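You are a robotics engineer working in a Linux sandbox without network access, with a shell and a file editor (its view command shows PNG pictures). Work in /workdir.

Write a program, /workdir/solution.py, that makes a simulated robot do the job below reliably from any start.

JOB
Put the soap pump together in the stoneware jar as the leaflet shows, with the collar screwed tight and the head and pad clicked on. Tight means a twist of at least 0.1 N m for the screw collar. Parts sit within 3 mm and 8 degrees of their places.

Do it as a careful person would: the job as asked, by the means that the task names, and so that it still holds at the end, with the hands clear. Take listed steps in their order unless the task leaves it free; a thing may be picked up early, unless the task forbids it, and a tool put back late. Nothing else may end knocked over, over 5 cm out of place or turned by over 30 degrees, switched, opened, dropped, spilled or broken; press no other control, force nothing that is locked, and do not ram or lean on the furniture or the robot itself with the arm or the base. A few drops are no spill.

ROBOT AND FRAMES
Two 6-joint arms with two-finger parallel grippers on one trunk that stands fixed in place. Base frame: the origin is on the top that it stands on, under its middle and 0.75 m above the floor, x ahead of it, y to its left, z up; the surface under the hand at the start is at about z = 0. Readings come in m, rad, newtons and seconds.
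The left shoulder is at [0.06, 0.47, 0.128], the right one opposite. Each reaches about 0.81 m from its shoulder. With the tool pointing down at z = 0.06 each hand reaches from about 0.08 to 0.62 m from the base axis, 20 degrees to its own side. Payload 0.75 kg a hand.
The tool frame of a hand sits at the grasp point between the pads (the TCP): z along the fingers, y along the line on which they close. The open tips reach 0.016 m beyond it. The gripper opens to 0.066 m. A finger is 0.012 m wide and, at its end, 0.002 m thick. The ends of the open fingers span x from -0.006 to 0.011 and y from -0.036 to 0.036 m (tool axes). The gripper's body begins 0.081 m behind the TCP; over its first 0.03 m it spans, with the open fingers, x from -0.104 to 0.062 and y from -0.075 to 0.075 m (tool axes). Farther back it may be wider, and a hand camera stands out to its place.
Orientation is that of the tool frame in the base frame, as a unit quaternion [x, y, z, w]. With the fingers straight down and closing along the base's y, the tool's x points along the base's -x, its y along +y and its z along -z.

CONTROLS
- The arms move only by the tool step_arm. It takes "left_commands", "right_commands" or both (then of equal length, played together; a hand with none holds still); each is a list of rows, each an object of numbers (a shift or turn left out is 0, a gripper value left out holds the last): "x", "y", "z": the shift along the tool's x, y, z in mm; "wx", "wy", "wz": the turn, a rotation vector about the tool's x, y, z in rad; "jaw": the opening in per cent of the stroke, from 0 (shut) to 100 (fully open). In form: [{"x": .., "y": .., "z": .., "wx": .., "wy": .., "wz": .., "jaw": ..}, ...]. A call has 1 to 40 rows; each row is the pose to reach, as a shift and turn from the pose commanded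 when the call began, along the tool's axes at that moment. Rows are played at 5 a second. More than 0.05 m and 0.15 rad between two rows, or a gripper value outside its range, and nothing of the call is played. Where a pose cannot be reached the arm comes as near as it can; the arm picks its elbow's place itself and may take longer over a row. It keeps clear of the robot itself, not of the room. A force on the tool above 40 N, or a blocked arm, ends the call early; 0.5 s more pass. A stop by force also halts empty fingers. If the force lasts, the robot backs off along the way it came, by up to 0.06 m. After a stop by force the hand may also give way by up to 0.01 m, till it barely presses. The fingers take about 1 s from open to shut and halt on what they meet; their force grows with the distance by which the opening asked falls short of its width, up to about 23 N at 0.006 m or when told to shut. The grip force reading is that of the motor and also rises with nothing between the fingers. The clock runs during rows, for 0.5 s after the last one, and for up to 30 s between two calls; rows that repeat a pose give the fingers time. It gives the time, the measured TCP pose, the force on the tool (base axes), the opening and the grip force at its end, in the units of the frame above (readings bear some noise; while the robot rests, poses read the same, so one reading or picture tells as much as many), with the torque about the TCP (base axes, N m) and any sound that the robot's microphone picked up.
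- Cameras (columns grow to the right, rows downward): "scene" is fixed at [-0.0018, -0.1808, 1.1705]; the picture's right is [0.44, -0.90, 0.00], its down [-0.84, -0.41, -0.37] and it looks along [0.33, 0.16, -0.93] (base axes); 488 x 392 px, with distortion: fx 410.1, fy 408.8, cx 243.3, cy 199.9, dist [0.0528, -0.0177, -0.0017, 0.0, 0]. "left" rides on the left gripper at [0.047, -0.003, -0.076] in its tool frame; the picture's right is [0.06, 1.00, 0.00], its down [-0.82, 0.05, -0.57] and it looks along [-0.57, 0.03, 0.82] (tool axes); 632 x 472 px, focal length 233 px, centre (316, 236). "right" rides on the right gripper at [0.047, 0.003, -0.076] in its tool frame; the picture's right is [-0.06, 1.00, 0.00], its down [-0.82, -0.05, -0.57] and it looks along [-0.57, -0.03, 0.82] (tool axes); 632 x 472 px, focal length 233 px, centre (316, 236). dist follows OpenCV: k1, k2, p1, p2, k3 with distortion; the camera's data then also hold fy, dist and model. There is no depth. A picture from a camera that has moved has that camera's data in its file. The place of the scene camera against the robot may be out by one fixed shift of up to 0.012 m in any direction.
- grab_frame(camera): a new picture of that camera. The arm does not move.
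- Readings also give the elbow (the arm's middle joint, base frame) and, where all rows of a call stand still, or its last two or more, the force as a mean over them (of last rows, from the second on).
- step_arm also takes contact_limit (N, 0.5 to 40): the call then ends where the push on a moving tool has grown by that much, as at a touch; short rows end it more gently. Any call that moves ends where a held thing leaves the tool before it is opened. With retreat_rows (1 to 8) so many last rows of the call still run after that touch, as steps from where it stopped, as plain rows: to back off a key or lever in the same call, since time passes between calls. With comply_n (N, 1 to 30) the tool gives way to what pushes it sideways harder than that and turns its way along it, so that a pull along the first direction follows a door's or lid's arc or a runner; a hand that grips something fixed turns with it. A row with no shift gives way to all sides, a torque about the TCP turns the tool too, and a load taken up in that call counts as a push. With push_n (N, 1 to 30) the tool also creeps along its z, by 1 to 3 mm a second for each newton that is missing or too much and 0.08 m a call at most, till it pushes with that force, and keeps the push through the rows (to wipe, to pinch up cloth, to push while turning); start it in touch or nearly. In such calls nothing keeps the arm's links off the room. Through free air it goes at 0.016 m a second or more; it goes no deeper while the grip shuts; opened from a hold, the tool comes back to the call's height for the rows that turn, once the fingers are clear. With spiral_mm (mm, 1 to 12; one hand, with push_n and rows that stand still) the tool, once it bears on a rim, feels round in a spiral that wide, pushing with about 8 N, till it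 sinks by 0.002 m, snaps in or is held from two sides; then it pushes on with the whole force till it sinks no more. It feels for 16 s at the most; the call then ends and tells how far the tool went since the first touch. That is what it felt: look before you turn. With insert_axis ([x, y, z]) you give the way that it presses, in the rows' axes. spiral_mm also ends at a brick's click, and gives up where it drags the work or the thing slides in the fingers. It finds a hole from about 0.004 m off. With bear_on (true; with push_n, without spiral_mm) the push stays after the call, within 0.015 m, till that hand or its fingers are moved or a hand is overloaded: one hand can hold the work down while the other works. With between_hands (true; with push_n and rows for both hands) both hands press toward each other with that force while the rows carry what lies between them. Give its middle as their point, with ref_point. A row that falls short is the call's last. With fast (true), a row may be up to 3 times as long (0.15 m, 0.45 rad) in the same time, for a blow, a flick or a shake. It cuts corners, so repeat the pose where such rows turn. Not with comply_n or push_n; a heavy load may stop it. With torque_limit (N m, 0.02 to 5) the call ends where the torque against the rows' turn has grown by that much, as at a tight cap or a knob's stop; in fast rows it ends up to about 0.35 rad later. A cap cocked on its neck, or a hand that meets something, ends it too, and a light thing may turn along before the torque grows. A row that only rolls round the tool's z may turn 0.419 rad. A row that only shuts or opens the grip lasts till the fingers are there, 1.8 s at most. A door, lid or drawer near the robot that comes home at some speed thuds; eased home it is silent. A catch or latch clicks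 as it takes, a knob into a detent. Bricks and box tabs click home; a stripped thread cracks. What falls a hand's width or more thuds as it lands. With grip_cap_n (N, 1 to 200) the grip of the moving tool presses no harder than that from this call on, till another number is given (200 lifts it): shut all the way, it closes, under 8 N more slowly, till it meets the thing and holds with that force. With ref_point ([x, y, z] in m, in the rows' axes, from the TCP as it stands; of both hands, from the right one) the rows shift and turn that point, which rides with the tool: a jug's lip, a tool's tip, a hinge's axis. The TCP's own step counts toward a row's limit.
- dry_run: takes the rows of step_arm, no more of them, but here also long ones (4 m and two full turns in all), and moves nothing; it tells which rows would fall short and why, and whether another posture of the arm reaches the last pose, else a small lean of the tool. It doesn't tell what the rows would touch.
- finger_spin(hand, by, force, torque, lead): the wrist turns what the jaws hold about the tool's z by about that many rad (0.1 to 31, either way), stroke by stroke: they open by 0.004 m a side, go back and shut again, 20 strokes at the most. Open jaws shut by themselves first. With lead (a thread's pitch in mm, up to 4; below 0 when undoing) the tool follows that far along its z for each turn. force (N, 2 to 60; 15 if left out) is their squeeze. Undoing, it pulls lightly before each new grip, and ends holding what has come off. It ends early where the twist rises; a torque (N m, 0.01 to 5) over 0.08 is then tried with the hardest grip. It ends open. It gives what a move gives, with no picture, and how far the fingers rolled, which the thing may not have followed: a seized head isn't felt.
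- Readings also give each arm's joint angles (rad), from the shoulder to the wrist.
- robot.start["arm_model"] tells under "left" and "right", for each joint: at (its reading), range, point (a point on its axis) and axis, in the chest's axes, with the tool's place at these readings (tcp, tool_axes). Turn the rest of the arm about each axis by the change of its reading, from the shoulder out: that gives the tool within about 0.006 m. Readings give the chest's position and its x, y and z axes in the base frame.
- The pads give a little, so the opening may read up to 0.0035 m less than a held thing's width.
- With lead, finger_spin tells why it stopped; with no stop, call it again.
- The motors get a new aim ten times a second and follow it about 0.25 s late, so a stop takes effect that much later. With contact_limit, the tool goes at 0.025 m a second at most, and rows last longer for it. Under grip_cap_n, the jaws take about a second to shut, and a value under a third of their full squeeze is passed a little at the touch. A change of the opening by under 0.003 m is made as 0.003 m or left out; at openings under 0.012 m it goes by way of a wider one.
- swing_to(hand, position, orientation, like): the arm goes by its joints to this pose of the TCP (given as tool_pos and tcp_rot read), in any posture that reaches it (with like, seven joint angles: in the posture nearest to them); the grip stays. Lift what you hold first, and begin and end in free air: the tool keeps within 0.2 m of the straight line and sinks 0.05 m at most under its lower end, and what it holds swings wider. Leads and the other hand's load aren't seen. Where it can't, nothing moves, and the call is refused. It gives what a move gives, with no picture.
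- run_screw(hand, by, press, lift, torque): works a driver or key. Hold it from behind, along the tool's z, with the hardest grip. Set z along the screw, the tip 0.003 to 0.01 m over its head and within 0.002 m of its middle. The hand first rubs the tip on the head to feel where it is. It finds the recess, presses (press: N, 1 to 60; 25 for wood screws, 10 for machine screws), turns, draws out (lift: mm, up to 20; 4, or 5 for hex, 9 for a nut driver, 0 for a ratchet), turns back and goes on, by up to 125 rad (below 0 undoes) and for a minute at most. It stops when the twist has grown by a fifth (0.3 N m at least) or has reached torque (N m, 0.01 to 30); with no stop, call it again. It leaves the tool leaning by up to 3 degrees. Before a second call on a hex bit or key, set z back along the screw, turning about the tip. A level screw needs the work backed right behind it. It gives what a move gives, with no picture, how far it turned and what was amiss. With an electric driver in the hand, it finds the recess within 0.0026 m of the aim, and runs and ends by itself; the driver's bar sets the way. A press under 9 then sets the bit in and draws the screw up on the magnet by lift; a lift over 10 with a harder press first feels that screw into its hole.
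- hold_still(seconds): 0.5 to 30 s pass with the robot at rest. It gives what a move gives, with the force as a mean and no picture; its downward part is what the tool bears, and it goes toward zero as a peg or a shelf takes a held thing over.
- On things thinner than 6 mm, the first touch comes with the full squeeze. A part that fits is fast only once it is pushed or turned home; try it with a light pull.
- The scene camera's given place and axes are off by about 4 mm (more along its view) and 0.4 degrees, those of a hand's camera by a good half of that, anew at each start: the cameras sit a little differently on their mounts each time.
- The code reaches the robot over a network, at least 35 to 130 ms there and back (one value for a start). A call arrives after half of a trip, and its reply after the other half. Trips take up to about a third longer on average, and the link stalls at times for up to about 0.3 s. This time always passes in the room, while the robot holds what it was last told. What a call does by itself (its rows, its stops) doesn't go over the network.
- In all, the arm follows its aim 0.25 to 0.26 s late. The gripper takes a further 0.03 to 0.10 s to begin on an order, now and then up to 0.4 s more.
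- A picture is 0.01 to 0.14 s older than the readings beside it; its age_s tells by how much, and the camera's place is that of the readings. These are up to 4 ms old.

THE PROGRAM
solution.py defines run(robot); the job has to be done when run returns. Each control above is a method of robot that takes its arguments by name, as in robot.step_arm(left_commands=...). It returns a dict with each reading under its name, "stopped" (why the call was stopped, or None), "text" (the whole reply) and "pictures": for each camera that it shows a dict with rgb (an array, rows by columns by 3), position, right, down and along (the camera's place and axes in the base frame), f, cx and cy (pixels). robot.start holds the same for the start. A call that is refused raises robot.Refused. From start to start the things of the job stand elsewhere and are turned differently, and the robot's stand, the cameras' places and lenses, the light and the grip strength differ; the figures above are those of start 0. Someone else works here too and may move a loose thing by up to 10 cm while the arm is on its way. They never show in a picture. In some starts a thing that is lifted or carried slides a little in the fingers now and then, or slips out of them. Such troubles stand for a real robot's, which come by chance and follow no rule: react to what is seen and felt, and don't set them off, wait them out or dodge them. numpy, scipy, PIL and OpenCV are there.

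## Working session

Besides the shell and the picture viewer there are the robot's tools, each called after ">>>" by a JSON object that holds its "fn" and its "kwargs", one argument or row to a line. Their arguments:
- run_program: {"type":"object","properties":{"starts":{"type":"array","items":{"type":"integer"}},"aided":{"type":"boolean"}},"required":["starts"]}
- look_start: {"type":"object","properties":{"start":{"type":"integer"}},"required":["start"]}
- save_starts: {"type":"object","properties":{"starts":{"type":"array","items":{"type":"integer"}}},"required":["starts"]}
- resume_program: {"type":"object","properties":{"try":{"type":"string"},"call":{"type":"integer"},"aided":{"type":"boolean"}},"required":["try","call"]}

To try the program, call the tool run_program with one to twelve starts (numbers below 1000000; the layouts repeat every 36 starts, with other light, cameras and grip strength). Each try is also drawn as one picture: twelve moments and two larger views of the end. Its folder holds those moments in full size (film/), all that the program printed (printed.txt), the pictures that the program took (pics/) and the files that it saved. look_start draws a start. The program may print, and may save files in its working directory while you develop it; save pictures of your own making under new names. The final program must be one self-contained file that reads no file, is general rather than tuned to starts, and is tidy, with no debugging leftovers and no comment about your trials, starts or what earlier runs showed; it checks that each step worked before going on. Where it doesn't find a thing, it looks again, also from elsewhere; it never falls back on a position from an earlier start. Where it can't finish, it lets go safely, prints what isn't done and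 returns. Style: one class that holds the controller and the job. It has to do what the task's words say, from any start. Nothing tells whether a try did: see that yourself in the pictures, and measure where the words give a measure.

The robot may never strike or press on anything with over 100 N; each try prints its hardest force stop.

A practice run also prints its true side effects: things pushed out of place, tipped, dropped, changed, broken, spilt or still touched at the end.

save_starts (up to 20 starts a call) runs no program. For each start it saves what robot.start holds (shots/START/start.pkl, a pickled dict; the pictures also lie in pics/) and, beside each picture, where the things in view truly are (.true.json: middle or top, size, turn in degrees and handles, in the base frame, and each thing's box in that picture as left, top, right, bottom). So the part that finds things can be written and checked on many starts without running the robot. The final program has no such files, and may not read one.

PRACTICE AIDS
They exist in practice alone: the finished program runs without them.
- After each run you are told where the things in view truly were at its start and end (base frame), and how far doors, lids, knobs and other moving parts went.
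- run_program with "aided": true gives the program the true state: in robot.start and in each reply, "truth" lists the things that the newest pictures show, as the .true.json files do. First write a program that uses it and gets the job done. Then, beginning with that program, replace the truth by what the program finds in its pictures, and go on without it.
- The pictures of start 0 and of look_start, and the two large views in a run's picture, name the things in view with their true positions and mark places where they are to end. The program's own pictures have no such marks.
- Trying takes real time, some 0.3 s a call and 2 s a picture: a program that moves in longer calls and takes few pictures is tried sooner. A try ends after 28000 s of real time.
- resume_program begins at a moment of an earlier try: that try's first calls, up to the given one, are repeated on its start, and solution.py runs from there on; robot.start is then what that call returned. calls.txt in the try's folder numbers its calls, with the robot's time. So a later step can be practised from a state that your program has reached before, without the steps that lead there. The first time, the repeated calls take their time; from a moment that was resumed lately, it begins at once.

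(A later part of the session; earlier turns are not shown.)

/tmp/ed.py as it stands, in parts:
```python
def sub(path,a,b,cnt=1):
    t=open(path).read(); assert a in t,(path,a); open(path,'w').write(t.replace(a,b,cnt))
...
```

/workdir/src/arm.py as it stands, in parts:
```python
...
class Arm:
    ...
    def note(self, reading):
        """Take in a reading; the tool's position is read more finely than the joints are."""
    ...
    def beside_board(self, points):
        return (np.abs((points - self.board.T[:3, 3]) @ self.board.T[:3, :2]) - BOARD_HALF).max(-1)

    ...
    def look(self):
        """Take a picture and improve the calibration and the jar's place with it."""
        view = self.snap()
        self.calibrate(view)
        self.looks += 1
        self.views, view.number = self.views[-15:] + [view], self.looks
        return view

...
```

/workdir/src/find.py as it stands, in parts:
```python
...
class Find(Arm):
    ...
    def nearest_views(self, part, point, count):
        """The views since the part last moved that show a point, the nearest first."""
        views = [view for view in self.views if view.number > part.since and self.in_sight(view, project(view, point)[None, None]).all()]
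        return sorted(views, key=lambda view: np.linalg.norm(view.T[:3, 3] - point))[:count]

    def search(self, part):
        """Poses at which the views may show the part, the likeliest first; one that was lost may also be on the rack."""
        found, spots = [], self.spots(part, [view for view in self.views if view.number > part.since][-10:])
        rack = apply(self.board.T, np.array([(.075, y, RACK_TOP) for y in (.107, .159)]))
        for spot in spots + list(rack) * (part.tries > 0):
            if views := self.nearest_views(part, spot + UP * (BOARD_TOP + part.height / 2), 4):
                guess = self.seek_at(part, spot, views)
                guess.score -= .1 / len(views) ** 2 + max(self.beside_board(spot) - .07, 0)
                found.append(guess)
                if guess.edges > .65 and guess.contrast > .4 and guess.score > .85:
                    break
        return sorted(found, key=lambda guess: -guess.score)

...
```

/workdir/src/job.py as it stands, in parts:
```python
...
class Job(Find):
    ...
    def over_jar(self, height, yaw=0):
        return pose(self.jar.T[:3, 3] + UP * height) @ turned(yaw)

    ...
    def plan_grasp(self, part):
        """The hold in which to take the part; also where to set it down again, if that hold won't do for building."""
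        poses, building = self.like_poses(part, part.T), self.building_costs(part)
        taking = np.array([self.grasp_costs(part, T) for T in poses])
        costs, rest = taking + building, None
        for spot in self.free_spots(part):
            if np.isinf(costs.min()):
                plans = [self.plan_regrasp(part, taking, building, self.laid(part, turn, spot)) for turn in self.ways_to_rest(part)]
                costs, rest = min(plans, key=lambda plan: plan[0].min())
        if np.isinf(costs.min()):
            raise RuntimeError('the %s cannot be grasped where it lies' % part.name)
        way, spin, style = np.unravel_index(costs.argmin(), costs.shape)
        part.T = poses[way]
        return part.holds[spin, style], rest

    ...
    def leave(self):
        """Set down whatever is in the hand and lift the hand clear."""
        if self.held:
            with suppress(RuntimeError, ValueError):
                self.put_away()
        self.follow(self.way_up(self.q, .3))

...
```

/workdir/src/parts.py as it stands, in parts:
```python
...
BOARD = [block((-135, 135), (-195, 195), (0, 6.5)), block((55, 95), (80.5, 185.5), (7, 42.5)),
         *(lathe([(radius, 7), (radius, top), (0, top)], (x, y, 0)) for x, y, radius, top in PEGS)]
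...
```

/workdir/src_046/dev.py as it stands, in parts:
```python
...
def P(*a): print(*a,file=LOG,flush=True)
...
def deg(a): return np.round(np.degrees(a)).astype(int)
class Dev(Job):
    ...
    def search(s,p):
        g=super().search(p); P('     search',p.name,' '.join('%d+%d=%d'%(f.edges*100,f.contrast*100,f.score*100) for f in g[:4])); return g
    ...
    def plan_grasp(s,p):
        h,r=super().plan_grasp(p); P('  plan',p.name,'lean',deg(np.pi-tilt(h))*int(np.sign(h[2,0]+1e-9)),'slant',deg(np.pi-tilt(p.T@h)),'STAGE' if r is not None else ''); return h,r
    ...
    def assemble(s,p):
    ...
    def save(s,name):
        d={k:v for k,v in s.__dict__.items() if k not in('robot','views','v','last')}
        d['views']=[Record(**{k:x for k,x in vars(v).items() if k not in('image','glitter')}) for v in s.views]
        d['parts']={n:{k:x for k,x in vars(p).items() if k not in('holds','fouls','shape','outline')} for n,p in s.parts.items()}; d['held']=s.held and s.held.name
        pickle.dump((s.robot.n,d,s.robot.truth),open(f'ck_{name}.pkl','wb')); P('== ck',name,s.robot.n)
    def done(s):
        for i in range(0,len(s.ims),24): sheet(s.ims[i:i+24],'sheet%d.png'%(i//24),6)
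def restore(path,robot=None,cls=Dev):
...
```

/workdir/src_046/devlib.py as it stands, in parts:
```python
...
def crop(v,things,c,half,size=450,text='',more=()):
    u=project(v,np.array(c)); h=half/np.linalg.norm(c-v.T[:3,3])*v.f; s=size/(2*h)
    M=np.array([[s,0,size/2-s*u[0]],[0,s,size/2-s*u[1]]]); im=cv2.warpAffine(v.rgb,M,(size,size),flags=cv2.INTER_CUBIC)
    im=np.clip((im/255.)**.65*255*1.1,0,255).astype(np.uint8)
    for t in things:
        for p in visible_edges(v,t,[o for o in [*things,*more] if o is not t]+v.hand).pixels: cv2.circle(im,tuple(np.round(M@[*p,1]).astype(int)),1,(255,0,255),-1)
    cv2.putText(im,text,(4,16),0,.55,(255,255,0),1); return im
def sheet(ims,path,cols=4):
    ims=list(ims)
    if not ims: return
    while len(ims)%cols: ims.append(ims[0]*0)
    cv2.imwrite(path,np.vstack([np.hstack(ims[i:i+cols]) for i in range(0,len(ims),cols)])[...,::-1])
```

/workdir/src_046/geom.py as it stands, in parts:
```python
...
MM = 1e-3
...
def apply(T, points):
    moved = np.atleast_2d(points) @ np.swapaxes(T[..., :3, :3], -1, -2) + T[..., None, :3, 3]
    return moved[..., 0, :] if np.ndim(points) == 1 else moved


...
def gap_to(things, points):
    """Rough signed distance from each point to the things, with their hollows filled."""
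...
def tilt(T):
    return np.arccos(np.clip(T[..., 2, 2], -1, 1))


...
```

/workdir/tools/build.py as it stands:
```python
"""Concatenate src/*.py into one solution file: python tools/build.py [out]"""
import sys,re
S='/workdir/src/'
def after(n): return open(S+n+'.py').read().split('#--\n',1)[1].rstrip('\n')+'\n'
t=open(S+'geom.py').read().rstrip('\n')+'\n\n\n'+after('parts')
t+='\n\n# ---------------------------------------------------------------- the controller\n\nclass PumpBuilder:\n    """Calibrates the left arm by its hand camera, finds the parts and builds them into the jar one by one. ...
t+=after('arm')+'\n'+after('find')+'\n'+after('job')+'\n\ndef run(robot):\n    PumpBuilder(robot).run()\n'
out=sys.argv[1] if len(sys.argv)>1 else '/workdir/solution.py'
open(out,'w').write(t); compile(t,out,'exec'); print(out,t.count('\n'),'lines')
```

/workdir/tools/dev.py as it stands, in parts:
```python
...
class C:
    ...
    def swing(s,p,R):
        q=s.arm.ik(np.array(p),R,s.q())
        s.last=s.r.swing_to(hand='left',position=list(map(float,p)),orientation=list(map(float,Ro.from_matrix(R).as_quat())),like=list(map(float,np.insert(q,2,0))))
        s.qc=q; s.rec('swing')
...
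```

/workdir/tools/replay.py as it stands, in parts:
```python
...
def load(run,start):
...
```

View /workdir/view/replay.png

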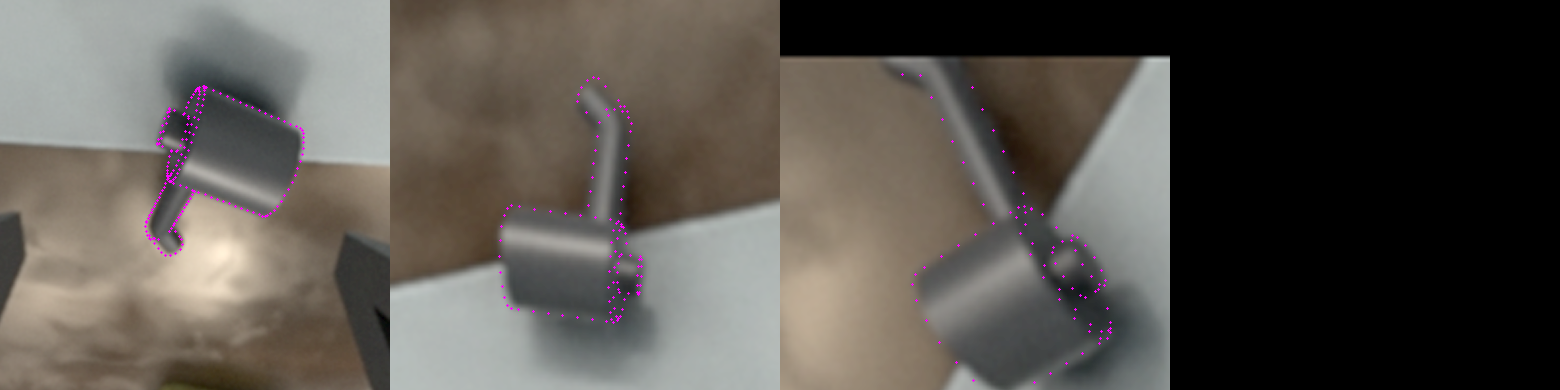

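```bash
cd /tmp; cat > /tmp/t8.py <<'EOF'
import sys; sys.path.insert(0,'/workdir/tools')
from replay import *
import dev
s,pics=load('runs/050_start2042',2042); s.t0=time.time()
d=restore('/tmp/ck_begin.pkl'); keep=s.robot; s.__dict__.update(d.__dict__); s.robot=keep; del pics[:10]
p=s.parts['head']; true=p.T; p.T=None
for n,x in s.parts.items():
    if n not in('head','pad'): x.T=None
P0=dev.P; dev.P=lambda *a:None
while pics:
    if len(pics)==12:
        for n,x in s.parts.items():
            if n not in('head','pad'): x.T=s.over_jar(x.seat,np.pi); x.on_jar=True
    v=s.look()
dev.P=P0
print(' '.join('%.2f'%v.support for v in s.views))
g=s.search(p); ims=[]
for x in g[:4]:
    print(apply(x.T,p.middle)*1e3,deg(tilt(x.T)),'%.2f %.2f %.2f'%(x.edges,x.contrast,x.score))
    p.T=x.T; ims+=[crop(v,[p],apply(p.T,p.middle),.06,390,'',[s.board]) for v in s.nearest_views(p,apply(p.T,p.middle),2)]
sheet(ims,'/workdir/view/replay.png',4)
p.T=g[0].T
try: s.plan_grasp(p)
except Exception as e: print(e)
s.front,s.front_seen=np.pi,True
s.robot.n=505; Dev.save(s,'late2042')
EOF
export OMP_NUM_THREADS=1 OPENBLAS_NUM_THREADS=1; time python /tmp/t8.py
```

```text
0.50 0.48 0.55 0.45 0.51 0.54 0.47 0.51 0.51 0.58 0.56 0.48 0.45 0.41 0.46 0.58
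     search head 57+27=67 32+43=51 42+27=51 19+49=39
[446.1 334.5  26.8] 137 0.58 0.27 0.67
[408.5 -42.9  15.8] 77 0.33 0.44 0.52
[422.2 312.   21.2] 171 0.43 0.28 0.52
[405.4 213.7  29.8] 159 0.20 0.50 0.40
the head cannot be grasped where it lies
== ck late2042 505
real	0m38.288s
user	0m37.867s
sys	0m0.416s
```

View /workdir/view/replay.png

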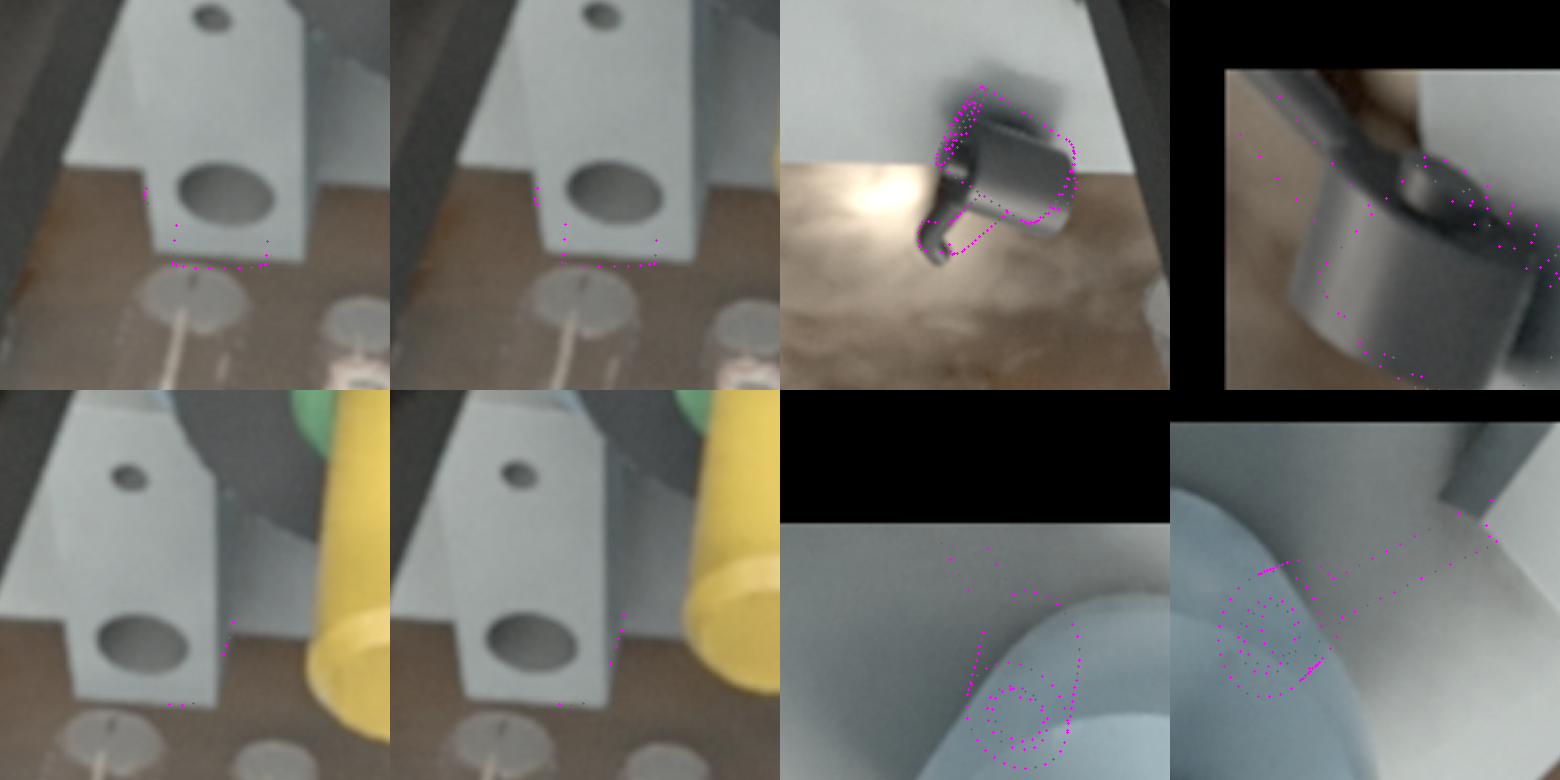

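```bash
cd /workdir; cat > /tmp/e3.py <<'EOF'
import sys; sys.path.insert(0,'/workdir/tools')
from ed import *
sub(J,'''        if np.isinf(costs.min()):
            raise RuntimeError('the %s cannot be grasped where it lies' % part.name)
''','''        if np.isinf(costs.min()):
            part.T, part.since = None, self.looks
            raise RuntimeError('the %s cannot be grasped where it seems to lie' % part.name)
''')
sub(F,'''        for spot in spots + list(rack) * (part.tries > 0):
''','''        solids = [self.jar] + [Record(shape=BOARD[1:2], T=self.board.T)] * (part.name not in ('barrel', 'tube'))
        for spot in spots + list(rack) * (part.tries > 0):
''')
sub(F,'''                guess.score -= .1 / len(views) ** 2 + max(self.beside_board(spot) - .07, 0)
''','''                buried = (gap_to(solids, apply(guess.T, part.body)) < -3 * MM).mean()
                guess.score -= .1 / len(views) ** 2 + max(self.beside_board(spot) - .07, 0) + buried
''')
EOF
python /tmp/e3.py; cp /tmp/ck_late2042.pkl runs/050_start2042/; cat > /tmp/t9.py <<'EOF'
import sys; sys.path.insert(0,'/workdir/src')
from dev import *
s=restore('/tmp/ck_late2042.pkl'); p=s.parts['head']; p.T=None
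for x in s.search(p)[:4]: print(apply(x.T,p.middle)*1e3,'%.2f'%x.score)
print({n:(len(x.body),x.T is not None) for n,x in s.parts.items()})
EOF
export OMP_NUM_THREADS=1 OPENBLAS_NUM_THREADS=1; python /tmp/t9.py
cat > solution.py <<'EOF'
import sys; sys.path.insert(0,'/workdir/src')
from dev import *
def run(robot):
    s=restore('/workdir/runs/050_start2042/ck_late2042.pkl',robot)
    try:
        s.note(robot.start); s.clicks=0; s.jaw=100.; s.swing(s.q)
        for n in ('head','sleeve','head','pad'): print(n,s.assemble(s.parts[n]))
        s.leave()
    except BaseException: P(traceback.format_exc()[-900:])
    finally: s.done()
EOF
```

```text
     search head 32+43=51 22+27=33 57+27=22 10+9=11
[408.5 -42.9  15.8] 0.52
[505.9 -98.5  15.7] 0.33
[446.1 334.5  26.8] 0.22
[128.7 230.8  19.5] 0.12
{'seal': (60, True), 'barrel': (60, True), 'tube': (60, True), 'ball': (60, True), 'spring': (60, True), 'piston': (60, True), 'guide': (60, True), 'collar': (60, True), 'sleeve': (60, True), 'head': (60, False), 'pad': (60, True)}
```

>>> {"fn": "resume_program", "kwargs": {
  "try": "050_start2042",
  "call": 505
}}

```text
start 2042: the program ran to its end; ended at 1485 s after 124 calls; force stops 0; side effects: none; picture: runs/052_start2042/film.png
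truly, at the start (base frame, m): neck seal middle [0.265, 0.325, 0.013], turned -90.0 degrees; pump barrel middle [0.435, 0.33, 0.039], turned -90.0 degrees; dip tube middle [0.435, 0.27, 0.04], turned -90.0 degrees; valve ball middle [0.169, 0.211, 0.007], turned -119.0 degrees; pump spring middle [0.483, 0.124, 0.021], turned 98.0 degrees; piston middle [0.265, 0.005, 0.038], turned -90.0 degrees; guide ring middle [0.228, 0.146, 0.017], turned 15.0 degrees; lock sleeve middle [0.294, 0.165, 0.014], turned 91.0 degrees; screw collar middle [0.382, 0.078, 0.021], turned -99.0 degrees; spout head middle [0.408, -0.033, 0.013], turned -108.0 degrees; thumb pad middle [0.34, 0.325, 0.013], turned -90.0 degrees; white spray button middle [0.399, 0.446, 0.109], slid to -0.0 (shut 0.0, open 0.005); spray hood middle [0.399, 0.446, 0.106], turned -25.0 degrees; blue spray button middle [0.461, 0.436, 0.124], slid to -0.0 (shut 0.0, open 0.005); spray top middle [0.399, 0.446, 0.053], turned -25.0 degrees; spray top middle [0.461, 0.436, 0.061], turned 20.0 degrees
truly, at the end (base frame, m): guide ring middle [0.382, 0.169, 0.137], turned -62.0 degrees; lock sleeve middle [0.376, 0.169, 0.154], turned -88.0 degrees; screw collar middle [0.381, 0.169, 0.126], turned -3.0 degrees; spout head middle [0.363, 0.169, 0.178], turned -90.0 degrees; thumb pad middle [0.382, 0.169, 0.194], turned -90.0 degrees; stoneware jar middle [0.381, 0.169, 0.066], turned -91.0 degrees; bottle cap middle [0.3, -0.33, 0.081], turned -85.0 degrees; parts board middle [0.36, 0.17, 0.022], turned -90.0 degrees; bottle cap middle [0.39, -0.335, 0.081], turned -95.0 degrees; medium travel bottle middle [0.3, -0.33, 0.043], turned -85.0 degrees; blue spray button middle [0.461, 0.436, 0.124],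 slid to -0.0 (shut 0.0, open 0.005); medium travel bottle middle [0.39, -0.335, 0.043], turned -95.0 degrees; white spray button middle [0.399, 0.446, 0.109], slid to -0.0 (shut 0.0, open 0.005); spray top middle [0.461, 0.436, 0.061], turned 20.0 degrees; soap pump middle [0.562, 0.451, 0.163], slid to -0.0 (shut 0.0, open 0.011); pump swivel middle [0.558, 0.451, 0.143], turned to 0.0 degrees (shut 0.0, open 360.0)
truly, parts that move: white spray button slides from 0 (shut) to 5 (open) mm: -0 at the start, -0 to -0 on the way, -0 at the end; blue spray button slides from 0 (shut) to 5 (open) mm: -0 at the start, -0 to -0 on the way, -0 at the end; soap pump slides from 0 (shut) to 11 (open) mm: -0 at the start, -0 to -0 on the way, -0 at the end; pump swivel turns from 0 (shut) to 360 (open) degrees: 0 at the start, 0 to 0 on the way, 0 at the end
Trying again, as the head cannot be grasped where it seems to lie.
head True
sleeve True
head True
pad True
```

```bash
cd /workdir; python tools/build.py; cp solution.py candidate_051.py; d=$(ls -d runs/05[1-9]*2042 | tail -1); cut -c1-200 $d/log.txt | head -70
```

```text
/workdir/solution.py 1714 lines
>> head call 506 t=1067 real 1
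!! TROUBLE call 506 RuntimeError: the head cannot be grasped where it seems to lie < ['fetch', 'plan_grasp'] 
== ck trouble506 506
     search head 
     search head 27+40=31 34+9=28 41+7=26 10+50=21
     search head 26+28=30 26+39=29 34+16=27 33+7=26
     search head 33+58=50 18+36=33 29+26=32 27+41=31
     search head 27+52=49 15+44=35 27+38=30 26+27=30
     search head 33+49=54 25+19=30 22+20=30 27+30=27
     search head 27+49=49 22+19=28 23+11=28 27+30=27
     search head 36+50=58 20+50=33 31+27=30 23+14=29
  located head [  49.2 -191.2   11.8] tilt 89 looks +7 169s 
  plan head lean 60 slant 29 
     cal 0.39 2
  confirm head True [ 1.8  0.  -3.4] tilt 90 0.47+0.46
  grasp gap 22.4 [-0.2  0.   0. ] call 533
  in hand [-0.8  0.1 -0.3] [ 0 -2  2] 0.50
  mouth [  0.7  -0.6 170.9] 0.00 call 536
  led (0.4 1.0) (1.4 0.4) (0.6 0.5) (0.0 0.4) (0.2 0.3) 2/4 7/9 7/11 9/13 11/15
  inspect head True [  0.8  -0.1 162.4] tilt 4 yaw -42 0.45+0.56 n443 
  turn_to_front head call 552
     label 180 0.89
  front 180 TRUE None
== ck front 562
  inspect head True [  1.1   2.3 161.8] tilt 4 yaw -179 0.46+0.54 n321 
  press head call 566
     [575 step_arm] ['heard: snap']
      205.7@3 198.1@3 195.8@2 191.6@3 191.2@5 190.7@7 188.4@9 186.7@15 182.6@21 202.5@-2
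  inspect head True [  1.    2.3 152.2] tilt 1 yaw -178 0.46+0.59 n368 
== ck head 579
>> sleeve call 579 t=1374 real 514
  inspect sleeve True [  0.7   0.7 142. ] tilt 3 yaw -179 0.61+0.60 n150 
  press sleeve call 582
      195.0@2 149.1@3 148.9@6 148.8@10 148.6@14 149.0@1 149.0@1 199.3@-3
  inspect sleeve True [  1.2  -0.4 141.7] tilt 4 yaw -180 0.53+0.36 n125 
== ck sleeve 593
>> head call 593 t=1403 real 582
  inspect head True [  2.1  -0.2 152.8] tilt 1 yaw -179 0.42+0.60 n463 
== ck head 596
>> pad call 596 t=1408 real 589
  plan pad lean 0 slant 3 
  confirm pad True [-0.1  0.8 -0.9] tilt 0 0.55+0.74
  grasp gap 29.1 [-0.1  0.  -0.8] call 603
  in hand [-0.2  0.1  0.1] [0 0 0] 0.52
  mouth [  1.6  -0.4 186.1] 0.00 call 606
  led (0.1 0.8) (0.1 0.7) (-0.3 0.1) -1/3 3/6
  inspect pad True [  1.    0.  183.2] tilt 1 yaw  0.57+0.44 n287 
  press pad call 616
     [624 step_arm] ['heard: snap']
      203.8@2 197.9@2 195.0@7 194.9@9 194.8@9 194.6@14 194.4@15 193.2@20 213.9@-4
  inspect pad True [  0.5   0.4 181.5] tilt 2 yaw  0.60+0.75 n250 
== ck pad 628
```

```bash
cd /workdir; cmp solution.py candidate_051.py && echo same; diff candidate_048.py solution.py; grep -n "open(\|pickle\|/workdir" solution.py
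```

```text
same
1016a1017
>         solids = [self.jar] + [Record(shape=BOARD[1:2], T=self.board.T)] * (part.name not in ('barrel', 'tube'))
1020c1021,1022
<                 guess.score -= .1 / len(views) ** 2 + max(self.beside_board(spot) - .07, 0)
---
>                 buried = (gap_to(solids, apply(guess.T, part.body)) < -3 * MM).mean()
>                 guess.score -= .1 / len(views) ** 2 + max(self.beside_board(spot) - .07, 0) + buried
1192c1194,1195
<             raise RuntimeError('the %s cannot be grasped where it lies' % part.name)
---
>             part.T, part.since = None, self.looks
>             raise RuntimeError('the %s cannot be grasped where it seems to lie' % part.name)
```

```bash
cd /workdir; cp candidate_048.py solution.py; cmp solution.py runs/050_start2040/solution.py && echo "solution.py is the file of the last run_program call"; python -c "compile(open('solution.py').read(),'solution.py','exec')" && ls -l solution.py candidate_051.py
```

```text
solution.py is the file of the last run_program call
-rw-r--r-- 1 agent agent 95615 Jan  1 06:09 candidate_051.py
-rw-r--r-- 1 agent agent 95349 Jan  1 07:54 solution.py
```

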